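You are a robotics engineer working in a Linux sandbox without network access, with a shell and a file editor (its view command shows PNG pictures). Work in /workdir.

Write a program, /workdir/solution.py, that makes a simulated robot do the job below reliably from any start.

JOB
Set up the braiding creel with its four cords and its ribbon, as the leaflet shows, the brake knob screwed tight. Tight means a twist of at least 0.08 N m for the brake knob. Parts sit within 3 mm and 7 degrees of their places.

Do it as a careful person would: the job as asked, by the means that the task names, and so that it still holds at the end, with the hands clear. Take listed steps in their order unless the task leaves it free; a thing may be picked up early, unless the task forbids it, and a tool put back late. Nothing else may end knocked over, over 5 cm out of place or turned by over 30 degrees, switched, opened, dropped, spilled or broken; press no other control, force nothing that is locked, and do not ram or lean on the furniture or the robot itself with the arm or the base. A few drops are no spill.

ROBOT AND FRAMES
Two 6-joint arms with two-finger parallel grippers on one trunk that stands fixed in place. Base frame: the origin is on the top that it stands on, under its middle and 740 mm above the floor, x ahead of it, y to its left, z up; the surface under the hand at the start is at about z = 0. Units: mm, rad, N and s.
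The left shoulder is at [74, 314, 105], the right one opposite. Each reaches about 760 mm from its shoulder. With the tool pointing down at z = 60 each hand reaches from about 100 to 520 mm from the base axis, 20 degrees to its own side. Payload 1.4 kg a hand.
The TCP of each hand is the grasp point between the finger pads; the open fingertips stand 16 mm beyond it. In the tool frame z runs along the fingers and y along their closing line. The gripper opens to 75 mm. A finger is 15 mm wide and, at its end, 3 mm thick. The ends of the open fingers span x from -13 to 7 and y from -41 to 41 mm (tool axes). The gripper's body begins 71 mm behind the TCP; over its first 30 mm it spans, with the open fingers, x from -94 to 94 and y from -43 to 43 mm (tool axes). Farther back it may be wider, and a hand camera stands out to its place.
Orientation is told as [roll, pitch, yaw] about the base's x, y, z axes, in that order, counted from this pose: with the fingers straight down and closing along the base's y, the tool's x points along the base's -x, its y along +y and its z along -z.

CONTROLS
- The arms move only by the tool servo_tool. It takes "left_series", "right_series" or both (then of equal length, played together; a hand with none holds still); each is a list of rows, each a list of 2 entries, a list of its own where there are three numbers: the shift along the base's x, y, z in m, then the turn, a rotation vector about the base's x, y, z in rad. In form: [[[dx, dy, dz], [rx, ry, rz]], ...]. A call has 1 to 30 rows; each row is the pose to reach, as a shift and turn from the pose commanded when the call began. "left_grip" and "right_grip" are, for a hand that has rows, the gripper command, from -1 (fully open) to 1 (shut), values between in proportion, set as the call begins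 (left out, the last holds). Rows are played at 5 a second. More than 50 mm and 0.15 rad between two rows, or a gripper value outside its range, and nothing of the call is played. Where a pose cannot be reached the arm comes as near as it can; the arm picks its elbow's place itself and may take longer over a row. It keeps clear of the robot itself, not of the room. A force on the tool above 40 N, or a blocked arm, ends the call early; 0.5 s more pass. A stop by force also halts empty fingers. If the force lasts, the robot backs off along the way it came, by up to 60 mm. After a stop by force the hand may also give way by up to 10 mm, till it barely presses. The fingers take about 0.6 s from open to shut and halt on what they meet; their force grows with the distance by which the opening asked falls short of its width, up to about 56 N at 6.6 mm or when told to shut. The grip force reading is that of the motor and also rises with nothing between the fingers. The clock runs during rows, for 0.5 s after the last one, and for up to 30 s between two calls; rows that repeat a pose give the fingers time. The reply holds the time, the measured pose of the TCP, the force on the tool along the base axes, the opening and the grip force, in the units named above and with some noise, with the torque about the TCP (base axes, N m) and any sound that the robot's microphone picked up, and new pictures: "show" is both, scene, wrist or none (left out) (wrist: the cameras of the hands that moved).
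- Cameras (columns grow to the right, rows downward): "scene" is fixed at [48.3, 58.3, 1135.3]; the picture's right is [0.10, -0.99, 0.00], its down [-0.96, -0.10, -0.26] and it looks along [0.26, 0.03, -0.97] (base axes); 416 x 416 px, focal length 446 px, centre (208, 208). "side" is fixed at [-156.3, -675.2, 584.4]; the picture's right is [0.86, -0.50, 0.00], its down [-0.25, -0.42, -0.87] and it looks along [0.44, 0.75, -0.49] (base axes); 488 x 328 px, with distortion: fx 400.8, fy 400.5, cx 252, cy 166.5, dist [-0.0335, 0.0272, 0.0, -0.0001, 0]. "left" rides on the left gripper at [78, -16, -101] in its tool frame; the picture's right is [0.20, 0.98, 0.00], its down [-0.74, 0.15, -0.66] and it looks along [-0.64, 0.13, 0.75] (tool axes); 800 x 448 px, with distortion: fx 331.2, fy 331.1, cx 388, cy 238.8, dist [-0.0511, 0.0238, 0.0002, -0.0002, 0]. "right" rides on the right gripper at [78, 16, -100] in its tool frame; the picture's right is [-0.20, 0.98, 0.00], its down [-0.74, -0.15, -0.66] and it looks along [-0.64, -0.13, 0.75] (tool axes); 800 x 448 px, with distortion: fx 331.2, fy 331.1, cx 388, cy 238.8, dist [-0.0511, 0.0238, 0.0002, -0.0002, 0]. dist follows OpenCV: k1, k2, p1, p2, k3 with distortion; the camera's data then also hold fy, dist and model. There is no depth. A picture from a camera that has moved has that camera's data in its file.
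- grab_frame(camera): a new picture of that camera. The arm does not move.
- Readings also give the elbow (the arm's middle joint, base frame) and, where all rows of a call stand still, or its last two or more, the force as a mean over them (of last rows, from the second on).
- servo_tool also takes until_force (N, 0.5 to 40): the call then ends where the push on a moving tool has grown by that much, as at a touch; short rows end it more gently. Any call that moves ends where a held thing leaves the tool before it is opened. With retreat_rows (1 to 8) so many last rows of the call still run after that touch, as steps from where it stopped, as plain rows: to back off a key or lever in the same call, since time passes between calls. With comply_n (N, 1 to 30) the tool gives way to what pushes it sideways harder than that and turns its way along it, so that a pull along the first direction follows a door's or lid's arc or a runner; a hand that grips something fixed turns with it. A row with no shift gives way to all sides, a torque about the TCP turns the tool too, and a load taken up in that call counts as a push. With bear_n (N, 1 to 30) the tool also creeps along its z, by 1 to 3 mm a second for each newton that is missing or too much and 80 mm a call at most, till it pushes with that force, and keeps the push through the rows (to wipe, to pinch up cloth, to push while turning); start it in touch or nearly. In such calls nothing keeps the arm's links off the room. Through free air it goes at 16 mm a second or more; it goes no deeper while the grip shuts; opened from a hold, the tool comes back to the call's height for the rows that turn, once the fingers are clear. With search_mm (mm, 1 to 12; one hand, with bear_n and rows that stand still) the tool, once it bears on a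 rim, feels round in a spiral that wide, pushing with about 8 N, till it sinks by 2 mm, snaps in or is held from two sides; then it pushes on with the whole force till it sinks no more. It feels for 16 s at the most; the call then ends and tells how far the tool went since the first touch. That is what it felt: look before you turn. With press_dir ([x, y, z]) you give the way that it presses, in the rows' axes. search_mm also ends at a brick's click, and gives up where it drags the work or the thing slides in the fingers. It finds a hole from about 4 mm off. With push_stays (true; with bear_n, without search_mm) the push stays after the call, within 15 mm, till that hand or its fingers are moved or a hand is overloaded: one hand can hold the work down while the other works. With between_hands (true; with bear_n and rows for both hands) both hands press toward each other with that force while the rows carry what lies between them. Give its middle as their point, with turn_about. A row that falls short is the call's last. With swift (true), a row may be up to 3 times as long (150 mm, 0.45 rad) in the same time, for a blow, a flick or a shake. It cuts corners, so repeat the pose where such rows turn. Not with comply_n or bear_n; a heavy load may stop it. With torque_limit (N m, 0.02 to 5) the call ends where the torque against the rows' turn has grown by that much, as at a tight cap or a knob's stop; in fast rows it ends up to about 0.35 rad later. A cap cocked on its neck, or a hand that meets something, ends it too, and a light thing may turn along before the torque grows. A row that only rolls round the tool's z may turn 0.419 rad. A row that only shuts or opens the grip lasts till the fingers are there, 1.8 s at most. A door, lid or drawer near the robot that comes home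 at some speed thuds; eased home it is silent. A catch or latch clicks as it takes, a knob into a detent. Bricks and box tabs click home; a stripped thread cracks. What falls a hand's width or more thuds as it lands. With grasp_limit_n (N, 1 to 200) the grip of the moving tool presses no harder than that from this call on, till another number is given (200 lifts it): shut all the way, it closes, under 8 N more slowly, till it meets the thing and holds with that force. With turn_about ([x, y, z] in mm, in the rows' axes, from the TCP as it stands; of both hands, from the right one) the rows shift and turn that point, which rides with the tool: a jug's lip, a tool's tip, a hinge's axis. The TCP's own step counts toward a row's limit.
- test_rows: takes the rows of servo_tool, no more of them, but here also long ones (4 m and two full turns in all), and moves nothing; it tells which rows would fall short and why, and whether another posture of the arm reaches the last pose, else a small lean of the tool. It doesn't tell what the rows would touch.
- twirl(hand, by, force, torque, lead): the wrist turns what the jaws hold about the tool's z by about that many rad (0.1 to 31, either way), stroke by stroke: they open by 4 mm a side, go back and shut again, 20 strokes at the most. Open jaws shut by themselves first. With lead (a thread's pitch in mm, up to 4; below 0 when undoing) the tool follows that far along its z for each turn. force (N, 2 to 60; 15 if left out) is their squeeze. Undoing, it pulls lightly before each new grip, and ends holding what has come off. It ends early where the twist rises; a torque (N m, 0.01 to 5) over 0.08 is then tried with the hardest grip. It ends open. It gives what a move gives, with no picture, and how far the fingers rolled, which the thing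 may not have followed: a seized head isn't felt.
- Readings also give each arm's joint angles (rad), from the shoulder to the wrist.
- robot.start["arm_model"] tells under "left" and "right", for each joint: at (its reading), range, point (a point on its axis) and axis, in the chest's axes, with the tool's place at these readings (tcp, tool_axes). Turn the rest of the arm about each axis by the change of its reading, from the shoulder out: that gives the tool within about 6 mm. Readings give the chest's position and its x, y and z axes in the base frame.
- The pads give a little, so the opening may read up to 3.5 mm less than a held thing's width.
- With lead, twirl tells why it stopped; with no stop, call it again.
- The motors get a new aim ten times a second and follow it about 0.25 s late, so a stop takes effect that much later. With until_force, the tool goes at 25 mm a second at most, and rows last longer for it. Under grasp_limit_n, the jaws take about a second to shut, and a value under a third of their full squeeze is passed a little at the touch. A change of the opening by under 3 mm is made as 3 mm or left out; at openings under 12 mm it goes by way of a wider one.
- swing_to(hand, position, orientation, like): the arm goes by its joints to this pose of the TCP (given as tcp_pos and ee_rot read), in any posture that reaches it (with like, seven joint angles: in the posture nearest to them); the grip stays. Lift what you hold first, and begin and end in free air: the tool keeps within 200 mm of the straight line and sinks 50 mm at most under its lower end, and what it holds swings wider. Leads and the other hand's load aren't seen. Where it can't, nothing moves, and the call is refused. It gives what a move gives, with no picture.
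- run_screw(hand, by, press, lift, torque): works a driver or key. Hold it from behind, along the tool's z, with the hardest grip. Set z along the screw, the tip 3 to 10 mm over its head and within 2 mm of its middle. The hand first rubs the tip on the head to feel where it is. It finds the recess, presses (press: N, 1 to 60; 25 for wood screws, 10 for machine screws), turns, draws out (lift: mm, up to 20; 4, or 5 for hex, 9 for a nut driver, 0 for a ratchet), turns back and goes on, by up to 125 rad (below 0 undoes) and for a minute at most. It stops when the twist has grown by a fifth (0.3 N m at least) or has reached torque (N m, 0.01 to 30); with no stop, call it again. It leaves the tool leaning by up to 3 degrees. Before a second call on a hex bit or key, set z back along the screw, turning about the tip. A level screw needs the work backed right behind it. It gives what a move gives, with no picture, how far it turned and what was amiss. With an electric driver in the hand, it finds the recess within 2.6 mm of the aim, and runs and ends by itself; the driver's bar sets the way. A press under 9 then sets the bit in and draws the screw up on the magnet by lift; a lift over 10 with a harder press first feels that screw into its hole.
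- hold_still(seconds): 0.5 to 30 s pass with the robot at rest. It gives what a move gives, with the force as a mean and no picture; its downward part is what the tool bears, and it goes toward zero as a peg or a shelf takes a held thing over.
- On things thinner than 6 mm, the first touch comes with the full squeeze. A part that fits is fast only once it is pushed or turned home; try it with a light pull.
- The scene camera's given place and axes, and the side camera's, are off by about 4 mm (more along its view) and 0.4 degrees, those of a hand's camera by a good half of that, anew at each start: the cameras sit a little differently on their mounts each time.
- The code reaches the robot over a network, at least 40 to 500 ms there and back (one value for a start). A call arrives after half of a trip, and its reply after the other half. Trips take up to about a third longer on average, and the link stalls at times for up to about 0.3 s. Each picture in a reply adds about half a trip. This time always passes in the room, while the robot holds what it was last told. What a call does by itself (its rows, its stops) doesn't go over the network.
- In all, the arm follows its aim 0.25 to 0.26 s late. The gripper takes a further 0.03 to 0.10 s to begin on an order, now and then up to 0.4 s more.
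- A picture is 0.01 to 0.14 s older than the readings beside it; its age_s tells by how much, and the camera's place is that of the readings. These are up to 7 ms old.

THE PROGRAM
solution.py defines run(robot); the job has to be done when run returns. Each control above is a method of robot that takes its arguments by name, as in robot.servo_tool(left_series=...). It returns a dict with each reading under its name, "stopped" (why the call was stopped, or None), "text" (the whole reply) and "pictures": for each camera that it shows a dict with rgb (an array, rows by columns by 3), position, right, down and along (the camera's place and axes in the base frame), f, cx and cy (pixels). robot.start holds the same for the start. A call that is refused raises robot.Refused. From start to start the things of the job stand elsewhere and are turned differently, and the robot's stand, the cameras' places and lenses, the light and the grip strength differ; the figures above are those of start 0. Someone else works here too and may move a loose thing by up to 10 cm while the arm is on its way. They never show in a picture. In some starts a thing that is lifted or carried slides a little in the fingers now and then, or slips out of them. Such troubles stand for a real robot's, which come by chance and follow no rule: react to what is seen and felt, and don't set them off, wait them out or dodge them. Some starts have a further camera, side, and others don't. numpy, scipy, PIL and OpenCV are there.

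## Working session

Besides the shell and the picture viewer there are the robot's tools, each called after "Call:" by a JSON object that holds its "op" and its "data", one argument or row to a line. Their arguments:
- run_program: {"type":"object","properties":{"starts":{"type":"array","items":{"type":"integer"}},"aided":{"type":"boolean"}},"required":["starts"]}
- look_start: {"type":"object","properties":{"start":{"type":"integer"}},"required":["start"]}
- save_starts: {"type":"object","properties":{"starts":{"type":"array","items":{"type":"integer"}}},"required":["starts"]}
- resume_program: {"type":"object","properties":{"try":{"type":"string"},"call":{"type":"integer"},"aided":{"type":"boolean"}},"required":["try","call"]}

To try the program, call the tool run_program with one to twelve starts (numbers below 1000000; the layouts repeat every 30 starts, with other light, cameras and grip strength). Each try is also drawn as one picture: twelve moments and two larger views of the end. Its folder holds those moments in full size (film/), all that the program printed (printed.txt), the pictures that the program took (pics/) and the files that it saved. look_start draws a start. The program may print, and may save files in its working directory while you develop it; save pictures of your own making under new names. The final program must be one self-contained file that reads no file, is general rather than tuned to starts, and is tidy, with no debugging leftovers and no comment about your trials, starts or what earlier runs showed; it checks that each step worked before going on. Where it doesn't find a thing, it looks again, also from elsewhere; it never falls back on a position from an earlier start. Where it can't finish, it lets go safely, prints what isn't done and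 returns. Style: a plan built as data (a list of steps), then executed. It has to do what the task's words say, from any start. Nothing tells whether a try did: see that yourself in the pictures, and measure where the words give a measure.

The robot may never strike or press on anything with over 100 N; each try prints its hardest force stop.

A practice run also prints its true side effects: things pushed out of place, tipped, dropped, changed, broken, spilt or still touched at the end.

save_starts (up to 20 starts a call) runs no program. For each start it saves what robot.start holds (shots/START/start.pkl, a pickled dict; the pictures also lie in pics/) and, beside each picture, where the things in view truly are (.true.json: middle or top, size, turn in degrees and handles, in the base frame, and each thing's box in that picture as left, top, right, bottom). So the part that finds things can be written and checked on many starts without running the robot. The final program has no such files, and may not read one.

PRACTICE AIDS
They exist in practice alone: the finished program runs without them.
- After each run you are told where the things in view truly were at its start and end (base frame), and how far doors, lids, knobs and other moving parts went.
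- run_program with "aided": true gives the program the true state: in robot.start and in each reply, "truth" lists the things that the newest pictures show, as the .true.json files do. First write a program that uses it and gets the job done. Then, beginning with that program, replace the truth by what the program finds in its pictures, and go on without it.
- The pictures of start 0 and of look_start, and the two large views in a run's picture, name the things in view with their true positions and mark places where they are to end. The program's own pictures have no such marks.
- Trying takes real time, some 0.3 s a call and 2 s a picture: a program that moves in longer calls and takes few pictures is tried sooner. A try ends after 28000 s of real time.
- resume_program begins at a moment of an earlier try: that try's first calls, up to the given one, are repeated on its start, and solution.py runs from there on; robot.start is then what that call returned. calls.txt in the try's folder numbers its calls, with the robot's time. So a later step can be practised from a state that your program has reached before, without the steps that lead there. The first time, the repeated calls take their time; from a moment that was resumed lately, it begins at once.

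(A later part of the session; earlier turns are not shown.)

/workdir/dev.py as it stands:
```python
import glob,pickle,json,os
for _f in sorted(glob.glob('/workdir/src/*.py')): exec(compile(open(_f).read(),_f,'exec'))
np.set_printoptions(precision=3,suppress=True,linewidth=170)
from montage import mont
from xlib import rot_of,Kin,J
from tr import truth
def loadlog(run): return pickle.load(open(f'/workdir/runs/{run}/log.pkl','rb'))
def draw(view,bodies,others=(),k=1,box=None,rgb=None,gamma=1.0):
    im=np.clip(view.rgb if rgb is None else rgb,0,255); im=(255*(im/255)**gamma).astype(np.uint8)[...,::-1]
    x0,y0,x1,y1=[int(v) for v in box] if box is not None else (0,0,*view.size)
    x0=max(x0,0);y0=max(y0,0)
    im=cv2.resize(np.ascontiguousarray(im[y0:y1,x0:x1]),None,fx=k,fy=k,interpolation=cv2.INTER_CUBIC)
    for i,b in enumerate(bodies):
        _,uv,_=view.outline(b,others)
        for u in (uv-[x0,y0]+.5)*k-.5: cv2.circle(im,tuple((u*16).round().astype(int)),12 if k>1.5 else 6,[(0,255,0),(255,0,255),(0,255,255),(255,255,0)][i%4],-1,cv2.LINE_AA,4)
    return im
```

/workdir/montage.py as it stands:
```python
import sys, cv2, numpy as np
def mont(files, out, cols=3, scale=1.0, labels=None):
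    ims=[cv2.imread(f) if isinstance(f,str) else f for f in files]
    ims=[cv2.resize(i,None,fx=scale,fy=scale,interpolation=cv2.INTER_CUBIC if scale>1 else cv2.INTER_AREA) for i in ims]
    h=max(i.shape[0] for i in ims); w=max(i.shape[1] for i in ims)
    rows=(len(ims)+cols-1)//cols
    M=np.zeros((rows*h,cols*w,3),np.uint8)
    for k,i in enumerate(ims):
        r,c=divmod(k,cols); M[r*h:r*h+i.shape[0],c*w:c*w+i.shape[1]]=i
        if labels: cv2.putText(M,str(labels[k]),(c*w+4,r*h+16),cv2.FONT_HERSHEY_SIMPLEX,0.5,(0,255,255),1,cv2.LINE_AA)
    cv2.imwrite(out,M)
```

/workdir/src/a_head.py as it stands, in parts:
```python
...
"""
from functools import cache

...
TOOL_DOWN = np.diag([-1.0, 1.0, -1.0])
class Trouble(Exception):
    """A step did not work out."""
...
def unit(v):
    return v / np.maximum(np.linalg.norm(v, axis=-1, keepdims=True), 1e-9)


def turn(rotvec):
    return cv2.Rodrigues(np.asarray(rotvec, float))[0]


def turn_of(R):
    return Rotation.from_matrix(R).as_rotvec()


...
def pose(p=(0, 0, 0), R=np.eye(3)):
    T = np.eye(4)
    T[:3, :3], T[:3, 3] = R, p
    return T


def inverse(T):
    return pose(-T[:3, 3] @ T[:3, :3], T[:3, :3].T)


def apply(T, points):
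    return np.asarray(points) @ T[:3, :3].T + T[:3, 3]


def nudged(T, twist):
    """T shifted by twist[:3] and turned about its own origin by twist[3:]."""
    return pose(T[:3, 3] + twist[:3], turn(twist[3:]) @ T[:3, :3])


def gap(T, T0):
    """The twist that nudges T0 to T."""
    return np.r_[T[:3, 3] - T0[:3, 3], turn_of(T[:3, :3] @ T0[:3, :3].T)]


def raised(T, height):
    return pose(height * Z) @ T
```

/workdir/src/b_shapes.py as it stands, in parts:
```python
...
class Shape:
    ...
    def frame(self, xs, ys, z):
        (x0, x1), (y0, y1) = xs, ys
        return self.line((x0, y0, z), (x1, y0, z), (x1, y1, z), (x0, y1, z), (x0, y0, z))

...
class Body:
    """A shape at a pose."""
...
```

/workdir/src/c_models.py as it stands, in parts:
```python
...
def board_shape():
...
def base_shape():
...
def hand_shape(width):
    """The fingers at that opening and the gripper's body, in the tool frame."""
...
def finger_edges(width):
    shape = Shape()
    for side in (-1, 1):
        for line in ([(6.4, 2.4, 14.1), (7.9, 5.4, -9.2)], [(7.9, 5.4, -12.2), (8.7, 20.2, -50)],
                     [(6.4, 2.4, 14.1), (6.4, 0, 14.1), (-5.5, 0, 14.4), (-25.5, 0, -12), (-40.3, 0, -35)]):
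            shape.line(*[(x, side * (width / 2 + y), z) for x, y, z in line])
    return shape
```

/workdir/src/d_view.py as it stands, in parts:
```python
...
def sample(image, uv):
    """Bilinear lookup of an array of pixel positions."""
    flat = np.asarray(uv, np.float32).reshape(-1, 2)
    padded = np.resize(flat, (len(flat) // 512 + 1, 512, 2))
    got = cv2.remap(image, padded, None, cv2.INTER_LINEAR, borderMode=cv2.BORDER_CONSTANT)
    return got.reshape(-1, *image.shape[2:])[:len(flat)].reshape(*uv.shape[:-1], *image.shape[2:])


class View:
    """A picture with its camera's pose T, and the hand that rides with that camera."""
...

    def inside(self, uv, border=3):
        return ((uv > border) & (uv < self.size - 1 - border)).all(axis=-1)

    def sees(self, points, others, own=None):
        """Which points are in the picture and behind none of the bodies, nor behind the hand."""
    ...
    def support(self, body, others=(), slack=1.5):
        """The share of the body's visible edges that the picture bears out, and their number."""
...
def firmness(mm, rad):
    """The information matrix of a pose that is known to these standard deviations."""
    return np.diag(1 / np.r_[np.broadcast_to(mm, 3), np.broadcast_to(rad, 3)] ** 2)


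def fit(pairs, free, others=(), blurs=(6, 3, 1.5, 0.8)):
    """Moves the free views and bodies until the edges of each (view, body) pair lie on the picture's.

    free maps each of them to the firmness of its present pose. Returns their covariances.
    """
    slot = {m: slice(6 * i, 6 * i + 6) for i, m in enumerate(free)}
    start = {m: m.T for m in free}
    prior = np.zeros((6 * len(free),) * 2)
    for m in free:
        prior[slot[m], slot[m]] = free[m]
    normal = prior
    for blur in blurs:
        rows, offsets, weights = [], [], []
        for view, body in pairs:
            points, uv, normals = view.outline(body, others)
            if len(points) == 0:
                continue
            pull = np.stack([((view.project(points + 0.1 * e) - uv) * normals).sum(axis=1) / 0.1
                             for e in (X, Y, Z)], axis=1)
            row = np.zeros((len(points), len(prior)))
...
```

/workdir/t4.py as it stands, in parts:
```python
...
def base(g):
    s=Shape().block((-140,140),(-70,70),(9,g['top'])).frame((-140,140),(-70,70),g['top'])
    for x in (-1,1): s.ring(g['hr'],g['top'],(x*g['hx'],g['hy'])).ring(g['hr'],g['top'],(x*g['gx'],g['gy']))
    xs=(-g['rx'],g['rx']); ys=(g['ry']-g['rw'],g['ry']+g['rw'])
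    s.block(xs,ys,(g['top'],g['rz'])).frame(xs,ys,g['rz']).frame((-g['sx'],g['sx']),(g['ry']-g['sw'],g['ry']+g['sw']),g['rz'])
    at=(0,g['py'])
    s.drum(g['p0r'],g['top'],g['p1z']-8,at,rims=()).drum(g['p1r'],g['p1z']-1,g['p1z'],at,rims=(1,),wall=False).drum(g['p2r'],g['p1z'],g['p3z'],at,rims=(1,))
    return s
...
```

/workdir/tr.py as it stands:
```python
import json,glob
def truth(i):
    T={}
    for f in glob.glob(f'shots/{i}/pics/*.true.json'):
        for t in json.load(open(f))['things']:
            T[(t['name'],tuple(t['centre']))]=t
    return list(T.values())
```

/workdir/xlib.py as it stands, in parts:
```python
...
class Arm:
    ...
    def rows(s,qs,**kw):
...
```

View /workdir/v/a.png

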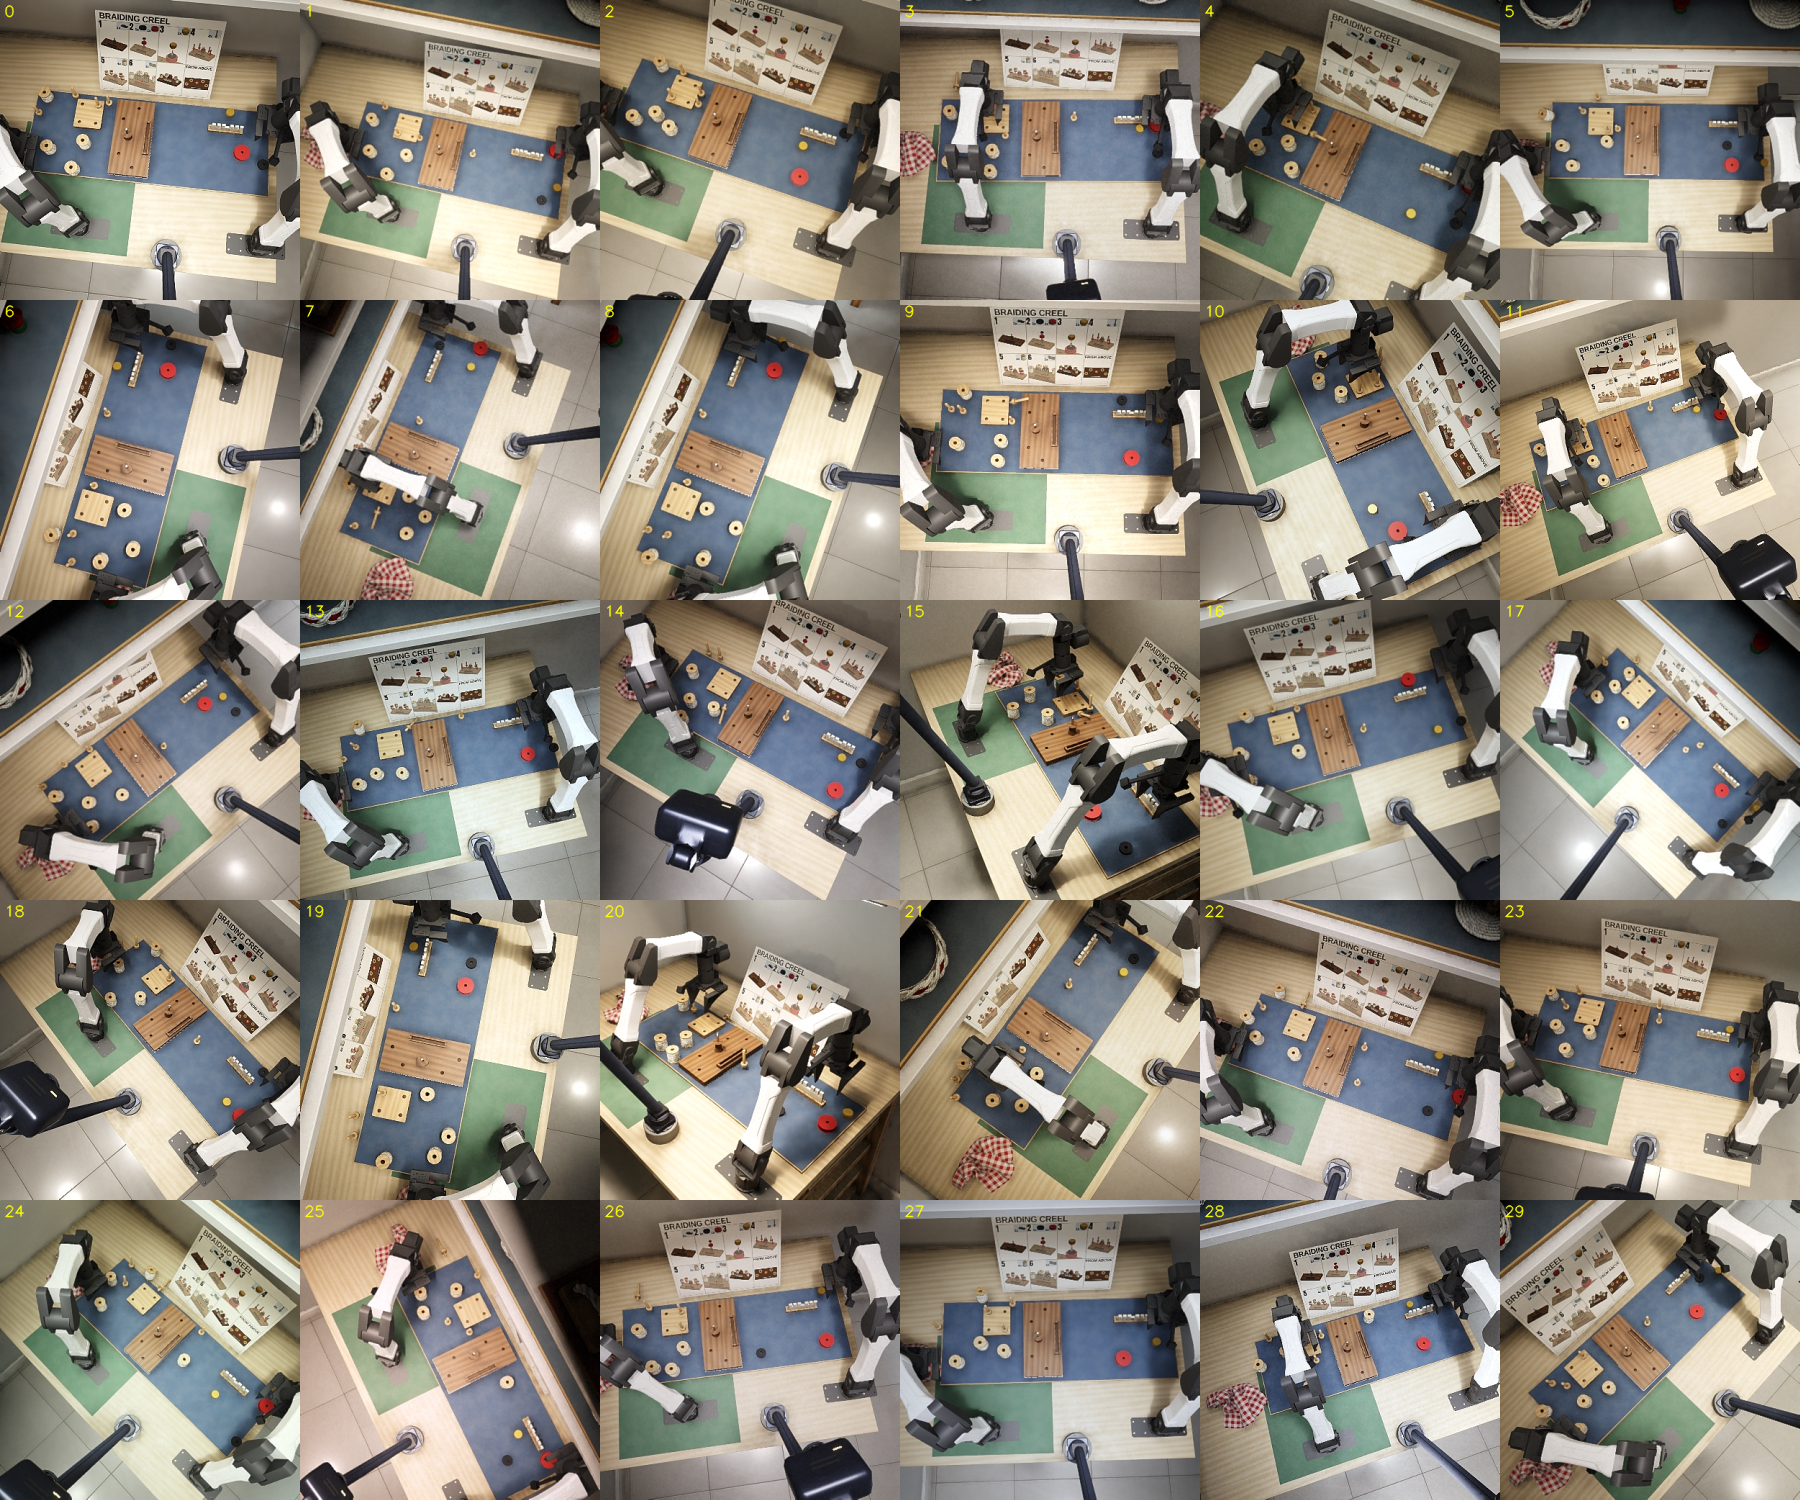

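```bash
cd /workdir; python - <<'E'
s=open('src/d_view.py').read()
s=s.replace('''    def inside(self, uv, border=3):''','''    def rays(self, uv):
        """The directions of these pixels in the camera's frame."""
        xy = cv2.undistortPoints(((uv - self.centre) / self.focal)[:, None], np.eye(3), self.dist)[:, 0]
        return unit(np.c_[xy, np.ones(len(xy))])

    def inside(self, uv, border=3):''')
s=s.replace('''def fit(pairs, free, others=(), blurs=(6, 3, 1.5, 0.8)):''','''def fit(pairs, free, others=(), blurs=(6, 3, 1.5, 0.8), guesses=()):''')
s=s.replace('''    free maps each of them to the firmness of its present pose. Returns their covariances.
''','''    free maps each of them to the firmness of its present pose; guesses may pair some of them
    with another pose to search from. Returns their covariances.
''')
s=s.replace('''    normal = prior
    for blur''','''    for m, T in guesses:
        m.T = T
    normal = prior
    for blur''')
s+='''

def match_board(view, board, spread):
    """The camera pose, within that covariance of the view's, that best explains the board's blue."""
    eye, cell = apply(inverse(board.T), view.p), 4.0
    face = np.zeros((300, 200), np.float32)

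    def paint(xs, ys, heights, value):
        corners = np.array([(x, y, z) for x in xs for y in ys for z in heights], float)
        flat = eye[:2] + (corners - eye)[:, :2] * ((BOARD_TOP - eye[2]) / (corners[:, 2:] - eye[2]))
        cv2.fillConvexPoly(face, cv2.convexHull((flat / cell + (100, 150)).round().astype(np.int32)), value)

    paint(*np.outer(BLUE, (-1, 1)), [BOARD_TOP], 1)
    paint((-140, 140), BASE_ON_BOARD[1, 3] + np.array([-70, 70]), [BOARD_TOP, PLATE_TOP], 0)
    paint(*RACK, [BOARD_TOP, RACK_TOP], 0)
    step = view.size[0] // 80
    uv = np.mgrid[4:view.size[0] - 4:step, 4:view.size[1] - 4:step].reshape(2, -1).T.astype(float)
    rays = view.rays(uv)
    clear = view.sees(apply(view.T, 160 * rays), [])
    rays, blue = rays[clear].astype(np.float32), sample(cv2.blur(view.blue, (step, step)), uv[clear])
    blue = np.tanh((blue - np.mean(np.percentile(blue, (25, 93)))) / 0.2)
    root, rng = np.linalg.cholesky(spread), np.random.default_rng(0)
    mean, scatter = np.zeros(6), 2 * np.eye(6)
    for blur in np.geomspace(8, 1.2, 18):
        pattern = cv2.GaussianBlur(face, (0, 0), blur) - cv2.GaussianBlur(face, (0, 0), 8 + 2 * blur)
        draws = rng.multivariate_normal(mean, scatter, 200)
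        cameras = np.array([inverse(board.T) @ nudged(view.T, root @ d) for d in draws], np.float32)
        ways, eyes = rays @ cameras[:, :3, :3].transpose(0, 2, 1), cameras[:, None, :3, 3]
        hits = eyes[..., :2] + ways[..., :2] * (BOARD_TOP - eyes[..., 2:]) / np.minimum(ways[..., 2:], -1e-3)
        expected = sample(pattern, hits / cell + (100, 150))
        scores = (expected * blue).sum(axis=1) / (np.linalg.norm(expected, axis=1) + 1)
        best = draws[np.argsort(0.002 * scores.max() * (draws ** 2).sum(axis=1) - scores)[:25]]
        scatter = 0.3 * scatter + 0.7 * (best - mean).T @ (best - mean) / len(best)
        mean = best.mean(axis=0)
    return nudged(view.T, root @ mean)
'''
open('src/d_view.py','w').write(s)
E
cat > t11.py <<'E'
from dev import *
import time,sys
ims=[]
for i in range(30):
    st=pickle.load(open(f'shots/{i}/start.pkl','rb')); v=View(st['pictures']['scene'])
    T=[t for t in truth(i) if t['name']=='creel base'][0]
    board=Body(board_shape(),pose((350,50,0))); t=time.time()
    cam=match_board(v,board,np.linalg.inv(firmness((70,70,1),(.001,.001,.1))))
    board.T=v.T@inverse(cam)@board.T
    t=time.time()-t
    c=(board.T@BASE_ON_BOARD); e0=c[:2,3]-T['centre'][:2]; y0=np.degrees(turn_of(c[:3,:3])[2])
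    board.T=pose(board.p*[1,1,0],turn(turn_of(c[:3,:3])*Z)); base=Body(base_shape(),board.T@BASE_ON_BOARD); B=[board,base]
    T0=v.T
    fit([(v,b) for b in B],{v:firmness((12,12,5),(.006,.006,.02))},B,(4,3,2,1,.7))
    c=T0@inverse(v.T)@base.T
    print(i,'%.1fs'%t,e0.round(1),round(y0-T['yaw'],1),(c[:3,3]-[*T['centre'][:2],0]).round(1),np.degrees(turn_of(c[:3,:3])).round(1),[np.round(v.support(b,B),2) for b in B])
    ims.append(draw(v,B,B))
mont(ims,'v/a.png',6,.72)
E
python t11.py
```

```text
0 0.7s [-4.1 -1.7] -0.4 [-4.4 -2.8 -1.7] [ 0.1  0.2 -0.2] [array([  0.88, 266.  ]), array([  0.79, 166.  ])]
1 0.6s [-4.8  9.6] 0.1 [-5.   8.3 -6.2] [0.2 0.3 0.3] [array([  0.86, 235.  ]), array([  0.7, 147. ])]
2 0.6s [0.2 9.6] 0.2 [ 0.1  9.5 -4. ] [0.4 0.2 0.6] [array([  0.87, 272.  ]), array([  0.77, 170.  ])]
3 0.7s [-5.8  0.4] -0.7 [-6.6 -1.  -5.9] [-0.1  0.2  1.7] [array([  0.69, 267.  ]), array([  0.73, 163.  ])]
4 0.7s [-1.3  6.4] -0.4 [-1.8  7.2 -7.4] [ 0.5  0.1 -0.1] [array([  0.65, 288.  ]), array([  0.74, 180.  ])]
5 0.7s [6.6 2.1] 0.0 [6.8 0.5 3.5] [-0.3  0.   0. ] [array([  0.91, 237.  ]), array([  0.75, 148.  ])]
6 0.7s [3.2 0.2] -0.1 [ 3.2  1.1 -2.4] [-0.1  0.   0. ] [array([  0.91, 281.  ]), array([  0.86, 175.  ])]
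7 0.7s [2.3 1.5] 0.1 [ 2.6 -0.3 -4.6] [-0.1  0.1  0.2] [array([  0.76, 260.  ]), array([  0.7, 159. ])]
8 0.7s [0.4 6.1] -0.0 [ 0.5  8.2 -3.6] [ 0.1 -0.   0. ] [array([  0.86, 276.  ]), array([  0.83, 172.  ])]
9 0.7s [-3.3  9.9] 0.0 [-3.1  9.5 -4.9] [ 0.1  0.1 -0. ] [array([  0.9, 258. ]), array([  0.73, 162.  ])]
10 0.7s [-1.7 -7.7] -0.2 [-3.6 -9.8  2.5] [-0.3 -0.  -0.4] [array([  0.73, 284.  ]), array([  0.83, 176.  ])]
11 0.7s [-2.3  2.4] -0.2 [-2.6  1.8 -7.3] [-0.1  0.3  0.2] [array([  0.76, 221.  ]), array([  0.79, 139.  ])]
12 0.7s [-2.8  1.8] 0.2 [-2.1 -0.5 -7.6] [-0.2  0.   0.3] [array([  0.87, 246.  ]), array([  0.78, 154.  ])]
13 0.7s [5.1 0.5] 0.2 [ 3.7 -0.2  3.9] [-0.1 -0.   0.2] [array([  0.84, 233.  ]), array([  0.74, 146.  ])]
14 0.6s [-1.1 12.9] 0.1 [ 0.2 12.5 -5.8] [0.4 0.1 0.4] [array([  0.82, 248.  ]), array([  0.78, 156.  ])]
15 0.7s [15.4  4. ] -0.4 [13.3  0.3  0.1] [-0.2 -0.4 -0.1] [array([  0.78, 282.  ]), array([  0.76, 173.  ])]
16 0.7s [-3.7  4.1] -0.4 [-4.9  3.2  2.2] [ 0.1  0.1 -0.3] [array([  0.83, 253.  ]), array([  0.73, 158.  ])]
17 0.7s [5.9 7.2] -0.5 [ 5.9  5.4 -1.6] [ 0.1 -0.1 -0.3] [array([  0.91, 229.  ]), array([  0.74, 144.  ])]
18 0.7s [ 0.8 -4.6] -0.4 [ 1.8 -4.7 -6.9] [-0.2  0.2 -0.2] [array([  0.77, 236.  ]), array([  0.82, 148.  ])]
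19 0.7s [-3.6 -4.1] -0.2 [-3.8 -3.   3.4] [-0.4  0.  -0.3] [array([  0.91, 289.  ]), array([  0.87, 181.  ])]
20 0.7s [-2.4 -0.7] 0.2 [-1.7 -0.1 -5. ] [-0.1 -0.   0.3] [array([  0.77, 270.  ]), array([  0.83, 172.  ])]
21 0.7s [10.9  3.4] 0.4 [11.1  3.6  1.4] [-0.2 -0.1  0.4] [array([  0.76, 270.  ]), array([  0.85, 168.  ])]
22 0.7s [1.1 8.2] -0.5 [ 0.1  6.4 -1. ] [ 0.2 -0.1 -0.3] [array([  0.87, 250.  ]), array([  0.72, 156.  ])]
23 0.7s [-10.8  -3.7] 0.0 [-11.3  -3.6  -1.5] [0.2 0.5 0.2] [array([  0.87, 245.  ]), array([  0.8, 155. ])]
24 0.7s [3.2 2.1] -0.4 [ 1.3 -0.6  5.9] [ 0.2 -0.  -0.3] [array([  0.86, 235.  ]), array([  0.71, 147.  ])]
25 0.7s [-1.5 -9.5] -0.2 [ -1.  -10.7  -1. ] [-0.  -0.1 -0.2] [array([  0.88, 259.  ]), array([  0.7, 161. ])]
26 0.7s [3.  9.6] -0.8 [ 4.4  7.  -5.5] [ 0.4  0.3 -0.6] [array([  0.85, 246.  ]), array([  0.74, 154.  ])]
27 0.8s [4.6 7.7] -0.1 [3.  6.7 2.9] [0.1 0.1 0.1] [array([  0.88, 258.  ]), array([  0.74, 162.  ])]
28 0.7s [ 5.6 -4.5] -0.2 [ 3.7 -5.   5.2] [-0.2 -0.1 -0.2] [array([  0.71, 232.  ]), array([  0.82, 145.  ])]
29 0.7s [-4.2  7. ] -0.6 [-4.5  6.1 -4.4] [ 0.2  0.3 -0.4] [array([  0.85, 253.  ]), array([  0.78, 159.  ])]
```

```bash
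cd /workdir; python - <<'E'
import pickle,numpy as np
np.set_printoptions(precision=3,suppress=True,linewidth=170)
st=pickle.load(open('shots/0/start.pkl','rb'))
print([k for k in st])
for k,v in st['arm_model']['left'].items(): print(k,np.array(v).tolist())
L=pickle.load(open('runs/008_start0/log.pkl','rb'))
for n,kw,r in L[1:3]: print(n,str(kw)[:200]); print(r['text'])
E
cat > src/e_arm.py <<'E'


# ---------------------------------------------------------------- arms

JOINTS = [0, 1, 3, 4, 5, 6]     # the six of the seven listed joints that move
OFFSET, FLEX, PLAY, STAND, TIP, STRAY = (slice(i, i + 6) for i in range(0, 36, 6))
STRAY_SIZE = np.repeat([0.7, 0.002], 3)


def cross(a, b):
    return a[..., [1, 2, 0]] * b[..., [2, 0, 1]] - a[..., [2, 0, 1]] * b[..., [1, 2, 0]]


def shifted(lever):
    """Maps a twist about one point to the same twist about a point that far from it."""
    M = np.eye(6)
    M[:3, 3:] = cross(np.eye(3), lever).T
    return M


def stride(T, T0):
    """The size of a move in mm, a turn counting as its arc at 200 mm."""
    return np.linalg.norm(gap(T, T0) * np.repeat([1, 200], 3))


class Linkage:
    """An arm's geometry, with a Kalman filter over the ways in which its readings are off."""

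    def __init__(self, start, side):
        model, chest = start["arm_model"][side], np.array(start["chest position"])
        self.zero, self.range = np.array(model["at"])[JOINTS], np.array(model["range"])[JOINTS]
        self.axes, self.pivots = unit(np.array(model["axis"])[JOINTS]), np.array(model["point"])[JOINTS] + chest
        self.flange = pose(model["tcp"] + chest, Rotation.from_matrix(np.transpose(model["tool_axes"])).as_matrix())
        self.screws = np.zeros((6, 4, 4))
        self.screws[:, :3, :3] = cross(np.eye(3), self.axes[:, None])
        self.screws[:, :3, 3] = cross(self.pivots, self.axes)
        self.errors = np.zeros(36)
        self.spread = np.diag(np.r_[[0.045] * 6, [0.015] * 6, [0.002] * 6, 8, 8, 2, 0.004, 0.004, 0.01,
                                    [2] * 3, [0.005] * 3, STRAY_SIZE] ** 2)

    def chain(self, q):
        """The nominal tool pose at these joint angles, its Jacobian and the joints' places."""
        a = (q - self.zero)[:, None, None]
        frames = np.array(list(accumulate(
            np.eye(4) + np.sin(a) * self.screws + (1 - np.cos(a)) * self.screws @ self.screws, np.matmul)))
        T = frames[-1] @ self.flange
        axes = (frames[:, :3, :3] @ self.axes[..., None])[..., 0]
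        pivots = (frames[:, :3, :3] @ self.pivots[..., None])[..., 0] + frames[:, :3, 3]
        return T, np.hstack([cross(axes, T[:3, 3] - pivots), axes]).T, pivots

    def angles(self, T, q):
        """The joint angles near q for a nominal tool pose, or None."""
        scale = np.repeat([1, 200], 3)
        for _ in range(25):
            now, jacobian, _ = self.chain(q)
            miss, jacobian = gap(T, now) * scale, jacobian * scale[:, None]
            if np.abs(miss).max() < 0.01:
                return q
            step = np.linalg.solve(jacobian.T @ jacobian + 4 * np.eye(6), jacobian.T @ miss)
            q = q + step * min(1, 0.5 / np.abs(step).max())
        return None

    def levers(self, q):
        return -self.chain(q)[1][2] / 300

    def bias(self, q, lean):
        """How far the links lie from the motors' readings, having last moved the way of lean."""
        return self.errors[OFFSET] + self.errors[FLEX] * self.levers(q) + self.errors[PLAY] * lean

    def mounts(self):
        return (nudged(np.eye(4), self.errors[part]) for part in (STAND, TIP))

    def tool_at(self, q):
        """The true tool pose at these true joint angles."""
        stand, tip = self.mounts()
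        return nudged(stand @ self.chain(q)[0] @ tip, self.errors[STRAY])

    def solve(self, T, q=None, margin=0.04):
        """The true joint angles for a true tool pose, or None where it is out of reach."""
        stand, tip = self.mounts()
        if q is None:
            heading = np.arctan2(*(T[:2, 3] - self.pivots[0, :2])[::-1])
            q = np.array([heading, 0.4, 1.3, 1.1, np.pi / 2, 0])
        q = self.angles(inverse(stand) @ nudged(T, -self.errors[STRAY]) @ inverse(tip), q)
        return q if q is not None and self.leeway(q) > margin else None

    def leeway(self, q):
        """How far the nearest joint is from its limit."""
        read = q - self.bias(q, 0)
        return min((read - self.range[:, 0]).min(), (self.range[:, 1] - read).min())

    def sensitivity(self, q, lean, point):
        """How the errors shift and turn a point that rides with the tool."""
        T, jacobian, _ = self.chain(q)
        return shifted(point - T[:3, 3]) @ np.hstack([
            jacobian, jacobian * self.levers(q), jacobian * lean, shifted(T[:3, 3]),
            np.kron(np.eye(2), T[:3, :3]), np.eye(6)])

    def travelled(self, distance):
        """The error that the model leaves unexplained changes along the way."""
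        keep = np.ones(36)
        keep[STRAY] = np.exp(-distance / 150)
        self.errors *= keep
        self.spread *= np.outer(keep, keep)
        self.spread[STRAY, STRAY] += np.diag((1 - keep[STRAY] ** 2) * STRAY_SIZE ** 2)

    def learn(self, H, expected, twist, left):
        """Takes in that a pose of covariance expected was found off by twist, with covariance left."""
        gain = self.spread @ H.T @ np.linalg.inv(expected)
        self.errors += gain @ twist
        self.spread -= gain @ (expected - left) @ gain.T


class Arm(Linkage):
    """Moves an arm along true joint angles, leading each joint by what its friction holds back."""

    def __init__(self, robot, side):
        super().__init__(robot.start, side)
        self.robot, self.side = robot, side
        self.lean = np.zeros(6)
        self.lags = np.array([[-6, -16, -9, -14, -14, -14], [6, 18, 17, 14, 14, 14]]) / 1000
        self.held = None
        self.take(robot.start)
        self.aim = self.read
        self.mount = self.find_mount(View(robot.start["pictures"][side]))

    def find_mount(self, view):
        """The camera's pose on the hand, from where the fingers show in its picture."""
        view.T, fingers = MOUNTS[self.side], Body(finger_edges(self.width), np.eye(4))
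        fit([(view, fingers)], {view: firmness(2.5, 0.004)}, blurs=(8, 5, 3, 2, 1))
        return view.T

    def take(self, reply):
        self.reply, self.width = reply, reply[self.side + "_width"]
        R = Rotation.from_euler("xyz", reply[self.side + "_ee_rot"]).as_matrix() @ TOOL_DOWN
        rough = np.array(reply[self.side + "_joint angles"])[JOINTS]
        self.read = self.angles(pose(reply[self.side + "_tcp_pos"], R), rough)
        return reply

    @property
    def q(self):
        return self.read + self.bias(self.read + self.bias(self.read, self.lean), self.lean)

    @property
    def tool(self):
        return self.tool_at(self.q)

    def settle_aim(self):
        """Makes the pose that the robot is told, which rows count from, known again."""
        T = self.chain(self.read + self.lags.mean(axis=0))[0]
        rpy = Rotation.from_matrix(T[:3, :3] @ TOOL_DOWN).as_euler("xyz")
        self.aim = self.read + self.lags.mean(axis=0)
        self.take(self.robot.swing_to(hand=self.side, position=T[:3, 3].tolist(), orientation=rpy.tolist(),
                                      like=list(self.reply[self.side + "_joint angles"])))

    def send(self, aims, width=None, **options):
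        """Plays the motors' aims as rows."""
        poses = [self.chain(self.aim)[0]]
        steps = [self.aim]
        for aim in aims:
            size = np.abs(gap(self.chain(aim)[0], self.chain(steps[-1])[0])).reshape(2, 3)
            count = int(max(np.linalg.norm(size, axis=1) / (45, 0.13))) + 1
            steps += list(np.linspace(steps[-1], aim, count + 1)[1:])
        poses = [self.chain(aim)[0] for aim in steps]
        if width is not None:
            options[self.side + "_grip"] = 1 - width / 37.5
        for first in range(0, len(poses) - 1, 30):
            twists = [gap(T, poses[first]) for T in poses[first + 1:first + 31]]
            options[self.side + "_series"] = [[(t[:3] / 1000).tolist(), t[3:].tolist()] for t in twists]
            if self.take(self.robot.servo_tool(**options))["stopped"]:
                self.aim = self.read
                raise Trouble(f"the {self.side} arm was stopped: {self.reply['stopped']}")
        self.aim = steps[-1]

    def follow(self, path, free=True, **options):
        """Goes through these joint angles; in free air it also learns the joints' lag."""
        before, start, aims = self.tool, self.read, []
        last, push = self.q, np.zeros(6)
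        for q in path:
            moving = np.abs(q - last) > 0.0008
            self.lean = np.where(moving, np.sign(q - last), self.lean)
            push, last = np.where(moving, self.lean, push), np.where(moving, q, last)
            lag = self.lags[0] + (push + 1) / 2 * (self.lags[1] - self.lags[0])
            aims.append(q - self.bias(q, self.lean) + lag)
        self.send(aims + aims[-1:], **options)
        if free:
            for j in np.flatnonzero(push):
                lag = self.lags[int(push[j] > 0)]
                lag[j] += 0.6 * np.clip(self.aim[j] - self.read[j] - lag[j], -0.01, 0.01)
        self.travelled(stride(self.tool, before))

    def line(self, goal, step, q=None):
        """Joint angles along a straight way of the tool to the goal, or None."""
        q = self.q if q is None else q
        start, path = self.tool_at(q), []
        for share in np.linspace(0, 1, int(stride(goal, start) / step) + 2)[1:]:
            q = self.solve(nudged(start, share * gap(goal, start)), q, margin=0.02)
            if q is None:
                return None
            path.append(q)
        return path

    def go(self, goal, step=30, **options):
        path = self.line(goal, step)
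        if path is None:
            raise Trouble(f"the {self.side} arm cannot reach there")
        self.follow(path, **options)

    def grip(self, width, **options):
        """Opens or shuts the fingers, the arm at rest."""
        self.send([self.aim] * 5, width=width, **options)

    def picture(self):
        """A new view of the hand's camera, posed as the filter expects it."""
        view = View(self.robot.grab_frame(camera=self.side)["pictures"][self.side])
        view.T = self.tool @ self.mount
        view.riders = [(hand_shape(round(self.width)), inverse(self.mount))]
        return view
E
sed -i 's/^from functools import cache$/from functools import cache\nfrom itertools import accumulate/' src/a_head.py
```

```text
['stopped', 'text', 'time', 'left_tcp_pos', 'left_ee_rot', 'left_contact_force', 'left_moment', 'left_width', 'left_finger_force', 'left_joint angles', 'left_elbow', 'right_tcp_pos', 'right_ee_rot', 'right_contact_force', 'right_moment', 'right_width', 'right_finger_force', 'right_joint angles', 'right_elbow', 'chest position', 'chest axes', 'pictures', 'arm_model']
at [-0.77754, 0.08727, 0.0, 1.7565, 1.3097, 1.58197, -0.76498]
range [[-2.58309, 3.01942], [-1.53589, 2.05949], [0.0, 0.0], [0.03491, 3.05433], [-1.53589, 1.53589], [0.03491, 3.10669], [-2.05949, 2.05949]]
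point [[60.0, 300.0, -40.9], [74.3, 314.0, 0.0], [74.3, 314.0, 0.0], [90.7, 330.1, 263.0], [270.3, 507.0, 254.8], [297.8, 534.1, 180.3], [269.1, 506.4, 145.5]]
axis [[0.0, 0.0, -1.0], [-0.7015, 0.7127, 0.0], [0.0, 0.0, 0.0], [-0.7015, 0.7127, 0.0], [-0.7015, 0.7127, 0.0], [0.7126, 0.7014, -0.0119], [0.0163, 0.0004, 0.9999]]
slides [False, False, False, False, False, False, False]
tcp [223.0, 505.8, 15.2]
tool_axes [[-0.9998, -0.0125, 0.0163], [-0.0125, 0.9999, -0.0002], [-0.0163, -0.0004, -0.9999]]
swing_to {'hand': 'left', 'position': [380.0, 300.0, 200.0], 'orientation': [0.0, -0.3999999999999999, 0.0]}
time: 1.3
left_tcp_pos: [377.5, 301.0, 193.1]
left_ee_rot: [0.011, -0.37, -0.046]
left_contact_force: [0.0, -0.7, -1.3]
left_moment: [0.01, 0.01, -0.02]
left_width: 75.0
left_finger_force: 0.0
left_joint angles: [0.0, 0.028, 0.0, 1.525, 1.216, 1.566, -0.042]
left_elbow: [87.0, 300.1, 368.9]
right_tcp_pos: [398.8, -294.7, 128.3]
right_ee_rot: [0.01, 0.017, -0.007]
right_contact_force: [-0.7, 0.1, -0.5]
right_moment: [0.01, 0.0, -0.02]
right_width: 75.0
right_finger_force: 0.0
right_joint angles: [0.009, 0.454, 0.0, 1.257, 1.449, 1.56, 0.016]
right_elbow: [195.9, -299.1, 342.0]
chest position: [0.0, -0.0, 105.1]
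chest axes: [[1.0, 0.0, 0.0], [0.0, 1.0, 0.0], [0.0, 0.0, 1.0]]
servo_tool {'left_series': [[[np.float64(-0.0032332847199395475), np.float64(0.003504689289188434), np.float64(0.006691750207308843)], [np.float64(0.0005060653339651039), np.float64(-0.08999900554826559), np.flo
time: 3.9
left_tcp_pos: [325.7, 327.2, 248.3]
left_ee_rot: [0.01, -1.274, 0.088]
left_contact_force: [0.5, -0.7, 1.4]
left_moment: [0.01, 0.03, 0.0]
left_width: 75.0
left_finger_force: 0.0
left_joint angles: [-0.106, -0.89, 0.0, 2.339, 0.421, 1.562, -0.005]
left_elbow: [-124.1, 280.0, 271.0]
right_tcp_pos: [398.8, -294.5, 128.3]
right_ee_rot: [0.01, 0.017, -0.007]
right_contact_force: [-0.3, -0.2, 0.3]
right_moment: [0.0, -0.01, -0.01]
right_width: 75.0
right_finger_force: 0.0
right_joint angles: [0.009, 0.454, 0.0, 1.257, 1.449, 1.56, 0.016]
right_elbow: [195.9, -299.1, 342.0]
left joints allow a turn about the tool's z of: [2.094, -2.094]
chest position: [0.0, -0.0, 105.1]
chest axes: [[1.0, 0.0, 0.0], [0.0, 1.0, 0.0], [0.0, 0.0, 1.0]]
```

```bash
cd /workdir; python - <<'E'
s=open('src/e_arm.py').read()
s=s.replace("q = np.array([heading, 0.4","q = np.array([heading * self.axes[0, 2], 0.4")
open('src/e_arm.py','w').write(s)
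E
cat > src/f_bench.py <<'E'


# ---------------------------------------------------------------- what is where

def leaning(heading, tilt, roll=0.0):
    """A tool that points down, leant outward by tilt along the heading and rolled about its z."""
    return turn(heading * Z) @ turn(-tilt * Y) @ turn(roll * Z) @ TOOL_DOWN


class Bench:
    """The board, the base and the parts as last seen."""

    def __init__(self, robot):
        self.robot = robot
        self.board, self.base = Body(board_shape(), pose((350, 50, 0))), Body(base_shape(), np.eye(4))
        self.parts = []

    @property
    def bodies(self):
        return [self.board, self.base] + self.parts

    def find_board(self, picture):
        """Places the board and the base from a fixed camera's picture."""
        view = View(picture)
        given = view.T
        found = match_board(view, self.board, np.linalg.inv(firmness((70, 70, 1), (0.001, 0.001, 0.1))))
        T = given @ inverse(found) @ self.board.T
        self.board.T = pose(T[:3, 3] * (1, 1, 0), turn(turn_of(T[:3, :3]) * Z))
        self.base.T = self.board.T @ BASE_ON_BOARD
        fit([(view, self.board), (view, self.base)], {view: firmness((12, 12, 5), (0.006, 0.006, 0.02))},
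            self.bodies, (4, 3, 2, 1, 0.7))
        return view

    def look(self, arm):
        """Takes a picture with the hand's camera and learns from it where the hand truly is."""
        view = arm.picture()
        start, H = view.T, arm.sensitivity(arm.q, arm.lean, view.p)
        expected = H @ arm.spread @ H.T + np.linalg.inv(firmness(0.25, 0.0008))
        doubt = view.focal[0] * np.sqrt(np.diag(expected) @ np.repeat([200.0 ** -2, 1], 3) / 3)
        guesses = [(view, match_board(view, self.board, expected))] if doubt > 8 else []
        blurs = np.geomspace(np.clip(1.5 * doubt, 2, 5), 0.7, 5)
        marks = [self.board, self.base]
        left = fit([(view, b) for b in marks], {view: np.linalg.inv(expected)}, self.bodies, blurs, guesses)[view]
        view.dbg = (doubt, gap(view.T, start), [view.support(b, self.bodies) for b in marks])
        arm.learn(H, expected, gap(view.T, start), left)
        return view
E
cat > devtail.py <<'E'


import pickle, traceback, time as _time
np.set_printoptions(precision=3, suppress=True, linewidth=200)
_LOG = open('dev.txt', 'w') if 'OFFLINE' not in globals() else None
def P(*a):
    if _LOG is None: print(*a)
    else: print(*a, file=_LOG, flush=True)
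def _slim(r):
    if not isinstance(r, dict): return r
    r = dict(r)
    if 'pictures' in r: r['pictures'] = {k: {a: b for a, b in p.items() if a != 'rgb'} for k, p in r['pictures'].items()}
    return r
class Proxy:
    def __init__(s, robot):
        s.r = robot; s.start = robot.start; s.Refused = robot.Refused; s.log = [('start', {}, _slim(robot.start))]; s.truth = robot.start.get('truth')
    def __getattr__(s, name):
        def call(**kw):
            try: rep = getattr(s.r, name)(**kw)
            except s.Refused as e:
                s.log.append((name, kw, str(e))); P('REFUSED', name, e); raise
            s.log.append((name, kw, _slim(rep)))
            if rep.get('truth'): s.truth = rep['truth']
            extra = [l for l in rep.get('text', '').split('\n') if not l.startswith(('left_', 'right_', 'chest', 'time', 'left joints', 'right joints'))]
            if name != 'grab_frame' and (extra or rep.get('stopped')): P('  #%d %s:' % (len(s.log) - 1, name), ' | '.join(extra)[:400], rep.get('stopped'))
            return rep
        return call
_run = globals().get('run')
def run(robot):
    px = Proxy(robot); t = _time.process_time()
    try: (globals().get('main') or _run)(px)
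    except Exception:
        P(traceback.format_exc()); print(traceback.format_exc()[-600:])
    finally:
        P('cpu %.0f s, %d calls' % (_time.process_time() - t, len(px.log) - 1))
        if _LOG is not None: pickle.dump(px.log, open('log.pkl', 'wb'))
E
cat > build.sh <<'E'
#!/bin/bash
# build.sh            -> final program;  build.sh dev [extra.py ...] -> with logging tail
cd /workdir
if [ -z "$1" ]; then cat src/*.py > solution.py; else shift; cat src/*.py "$@" devtail.py > solution.py; fi
python -c "compile(open('solution.py').read(),'s','exec')" && wc -l solution.py
E
chmod +x build.sh
cat > e1.py <<'E'

def main(robot):
    bench=Bench(robot); bench.find_board(robot.start['pictures']['scene']); P(bench.base.p)
    rng=np.random.default_rng(1)
    for side in ('left','right'):
        arm=Arm(robot,side); sg=1 if side=='left' else -1
        def at(p,tilt,roll=0):
            p=np.array(p,float); return pose(p,leaning(np.arctan2(*(p[:2]-arm.pivots[0,:2])[::-1]),tilt,roll))
        def look(t):
            v=bench.look(arm); d=v.dbg; P(side,t,'#%d doubt %.1f'%(len(robot.log)-1,d[0]),(d[1]*np.repeat([1,1e3],3)).round(1),np.round(d[2],2).tolist())
        def go(T,t,**k):
            arm.go(T,**k); e=gap(arm.tool,T)*np.repeat([1,1e3],3); P('   miss',t,e.round(1),(arm.lags*1e3).round().astype(int).tolist())
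        arm.go(at(arm.tool[:3,3]+50*Z,.35),free=False); arm.settle_aim()
        b=bench.base.p
        views=[((300,250,230),.45,0),((300,120,230),.45,0),((330,400,200),.4,0)] if side=='left' else [((300,-200,230),.45,0),((280,-60,220),.45,0),((330,-330,200),.4,0)]
        for p,t,r in views:
            go(at(p,t,r),'view'); look('view')
        spots=[b+[x,y,z] for x,y,z in ([(112,-12,130),(-66,40,130),(0,15,150)] if side=='left' else [(0,-52,130),(70,-335,120)])]
        for s in spots:
            T=at(s,.3 if side=='left' else .5); go(T,'spot'); look('spot')
            go(T,'again'); look('again')
            for k in range(4):
                T=nudged(T,np.r_[rng.normal(size=3)*1.5,0,0,0]); go(T,'small')
            look('small')
            go(raised(T,-20),'down',step=5); look('down'); go(T,'up',step=10)
        go(at((200,380*sg,200),.3),'park')
        P((arm.errors*np.r_[[1e3]*18,np.tile(np.repeat([1,1e3],3),3)]).round(1))
E
python - <<'E'
s=open('/workdir/src/e_arm.py').read()
s=s.replace('''view = View(self.robot.grab_frame(camera=self.side)["pictures"][self.side])''','''view = View(self.take(self.robot.grab_frame(camera=self.side))["pictures"][self.side])''')
open('/workdir/src/e_arm.py','w').write(s)
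E
./build.sh dev e1.py
```

```text
782 solution.py
```

Call:
{"op": "run_program", "data": {
  "starts": [12],
  "aided": true
}}

```text
start 12: the program ran to its end; ended at 9 s after 4 calls; force stops 0; side effects: none; picture: runs/009_start12/film.png
truly, at the start (base frame, mm): creel base middle [340.0, 160.0, 61.0], turned 0.0 degrees; creel spindle middle [496.0, 407.0, 51.0], turned -20.0 degrees; cord bobbin middle [417.0, 502.0, 34.0], turned -98.0 degrees; creel spindle middle [313.0, 64.0, 51.0], turned 83.0 degrees; cord bobbin middle [243.0, 463.0, 34.0], turned -55.0 degrees; creel spindle middle [478.0, 520.0, 51.0], turned 20.0 degrees; cord bobbin middle [321.0, 418.0, 34.0], turned 8.0 degrees; creel spindle middle [483.0, 295.0, 51.0], turned -27.0 degrees; cord bobbin middle [265.0, 302.0, 34.0], turned -93.0 degrees; ribbon bobbin middle [344.0, -177.0, 18.0], turned -126.0 degrees; brake disc middle [242.0, -256.0, 15.0], turned -71.0 degrees; guide comb middle [410.0, -175.0, 36.0], turned -90.0 degrees; brake knob middle [322.0, -252.0, 20.0], turned -89.0 degrees; napkin middle [275.0, 663.0, 19.0], its own corners [[280.0, 776.0, 1.0], [317.0, 684.0, 1.0], [235.0, 569.0, 1.0], [190.0, 722.0, 1.0]], 33% lying open; blue work board middle [340.0, 100.0, 13.0], turned -90.0 degrees
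truly, at the end (base frame, mm): creel base middle [340.0, 160.0, 61.0], turned 0.0 degrees; creel spindle middle [496.0, 407.0, 51.0], turned -20.0 degrees; cord bobbin middle [417.0, 502.0, 34.0], turned -98.0 degrees; creel spindle middle [313.0, 64.0, 51.0], turned 83.0 degrees; cord bobbin middle [243.0, 463.0, 34.0], turned -55.0 degrees; creel spindle middle [478.0, 520.0, 51.0], turned 20.0 degrees; cord bobbin middle [321.0, 418.0, 34.0], turned 8.0 degrees; creel spindle middle [483.0, 295.0, 51.0], turned -27.0 degrees; cord bobbin middle [265.0, 302.0, 34.0], turned -93.0 degrees; ribbon bobbin middle [344.0, -177.0, 18.0], turned -126.0 degrees; brake disc middle [242.0, -256.0, 15.0], turned -71.0 degrees; guide comb middle [410.0, -175.0, 36.0], turned -90.0 degrees; brake knob middle [322.0, -252.0, 20.0], turned -89.0 degrees; blue work board middle [340.0, 100.0, 13.0], turned -90.0 degrees; leaflet middle [617.0, 106.0, 133.0], turned -91.0 degrees
 v=bench.look(arm); d=v.dbg; P(side,t,'#%d doubt %.1f'%(len(robot.log)-1,d[0]),(d[1]*np.repeat([1,1e3],3)).round(1),np.round(d[2],2).tolist())
  File "solution.py", line 709, in look
    view = arm.picture()
  File "solution.py", line 670, in picture
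    view = View(self.take(self.robot.grab_frame(camera=self.side))["pictures"][self.side])
                ~~~~~~~~~^^^^^^^^^^^^^^^^^^^^^^^^^^^^^^^^^^^^^^^^^
  File "solution.py", line 589, in take
    self.reply, self.width = reply, reply[self.side + "_width"]
                                    ~~~~~^^^^^^^^^^^^^^^^^^^^^^
KeyError: 'left_width'
```

```bash
cd /workdir; python - <<'E'
s=open('/workdir/src/e_arm.py').read()
s=s.replace('''view = View(self.take(self.robot.grab_frame(camera=self.side))["pictures"][self.side])''','''self.send([self.aim], show="wrist")
        view = View(self.reply["pictures"][self.side])''')
open('/workdir/src/e_arm.py','w').write(s)
E
./build.sh dev e1.py
```

```text
783 solution.py
```

Call:
{"op": "run_program", "data": {
  "starts": [12],
  "aided": true
}}

```text
start 12: the program ran to its end; ended at 124 s after 78 calls; force stops 0; side effects: none; picture: runs/010_start12/film.png
truly, at the start (base frame, mm): creel base middle [340.0, 160.0, 61.0], turned 0.0 degrees; creel spindle middle [496.0, 407.0, 51.0], turned -20.0 degrees; cord bobbin middle [417.0, 502.0, 34.0], turned -98.0 degrees; creel spindle middle [313.0, 64.0, 51.0], turned 83.0 degrees; cord bobbin middle [243.0, 463.0, 34.0], turned -55.0 degrees; creel spindle middle [478.0, 520.0, 51.0], turned 20.0 degrees; cord bobbin middle [321.0, 418.0, 34.0], turned 8.0 degrees; creel spindle middle [483.0, 295.0, 51.0], turned -27.0 degrees; cord bobbin middle [265.0, 302.0, 34.0], turned -93.0 degrees; ribbon bobbin middle [344.0, -177.0, 18.0], turned -126.0 degrees; brake disc middle [242.0, -256.0, 15.0], turned -71.0 degrees; guide comb middle [410.0, -175.0, 36.0], turned -90.0 degrees; brake knob middle [322.0, -252.0, 20.0], turned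 -89.0 degrees; napkin middle [275.0, 663.0, 19.0], its own corners [[280.0, 776.0, 1.0], [317.0, 684.0, 1.0], [235.0, 569.0, 1.0], [190.0, 722.0, 1.0]], 33% lying open; blue work board middle [340.0, 100.0, 13.0], turned -90.0 degrees
truly, at the end (base frame, mm): creel base middle [340.0, 160.0, 61.0], turned 0.0 degrees; creel spindle middle [496.0, 407.0, 51.0], turned -20.0 degrees; cord bobbin middle [417.0, 502.0, 34.0], turned -98.0 degrees; creel spindle middle [313.0, 64.0, 51.0], turned 83.0 degrees; cord bobbin middle [243.0, 463.0, 34.0], turned -55.0 degrees; creel spindle middle [478.0, 520.0, 51.0], turned 20.0 degrees; cord bobbin middle [321.0, 418.0, 34.0], turned 8.0 degrees; creel spindle middle [483.0, 295.0, 51.0], turned -27.0 degrees; cord bobbin middle [265.0, 302.0, 34.0], turned -93.0 degrees; ribbon bobbin middle [344.0, -177.0, 18.0], turned -126.0 degrees; brake disc middle [242.0, -256.0, 15.0], turned -71.0 degrees; guide comb middle [410.0, -175.0, 36.0], turned -90.0 degrees; brake knob middle [322.0, -252.0, 20.0], turned -89.0 degrees; napkin middle [275.0, 663.0, 19.0], its own corners [[280.0, 776.0, 1.0], [317.0, 684.0, 1.0], [235.0, 569.0, 1.0], [190.0, 722.0, 1.0]], 33% lying open; blue work board middle [340.0, 100.0, 13.0], turned -90.0 degrees
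```

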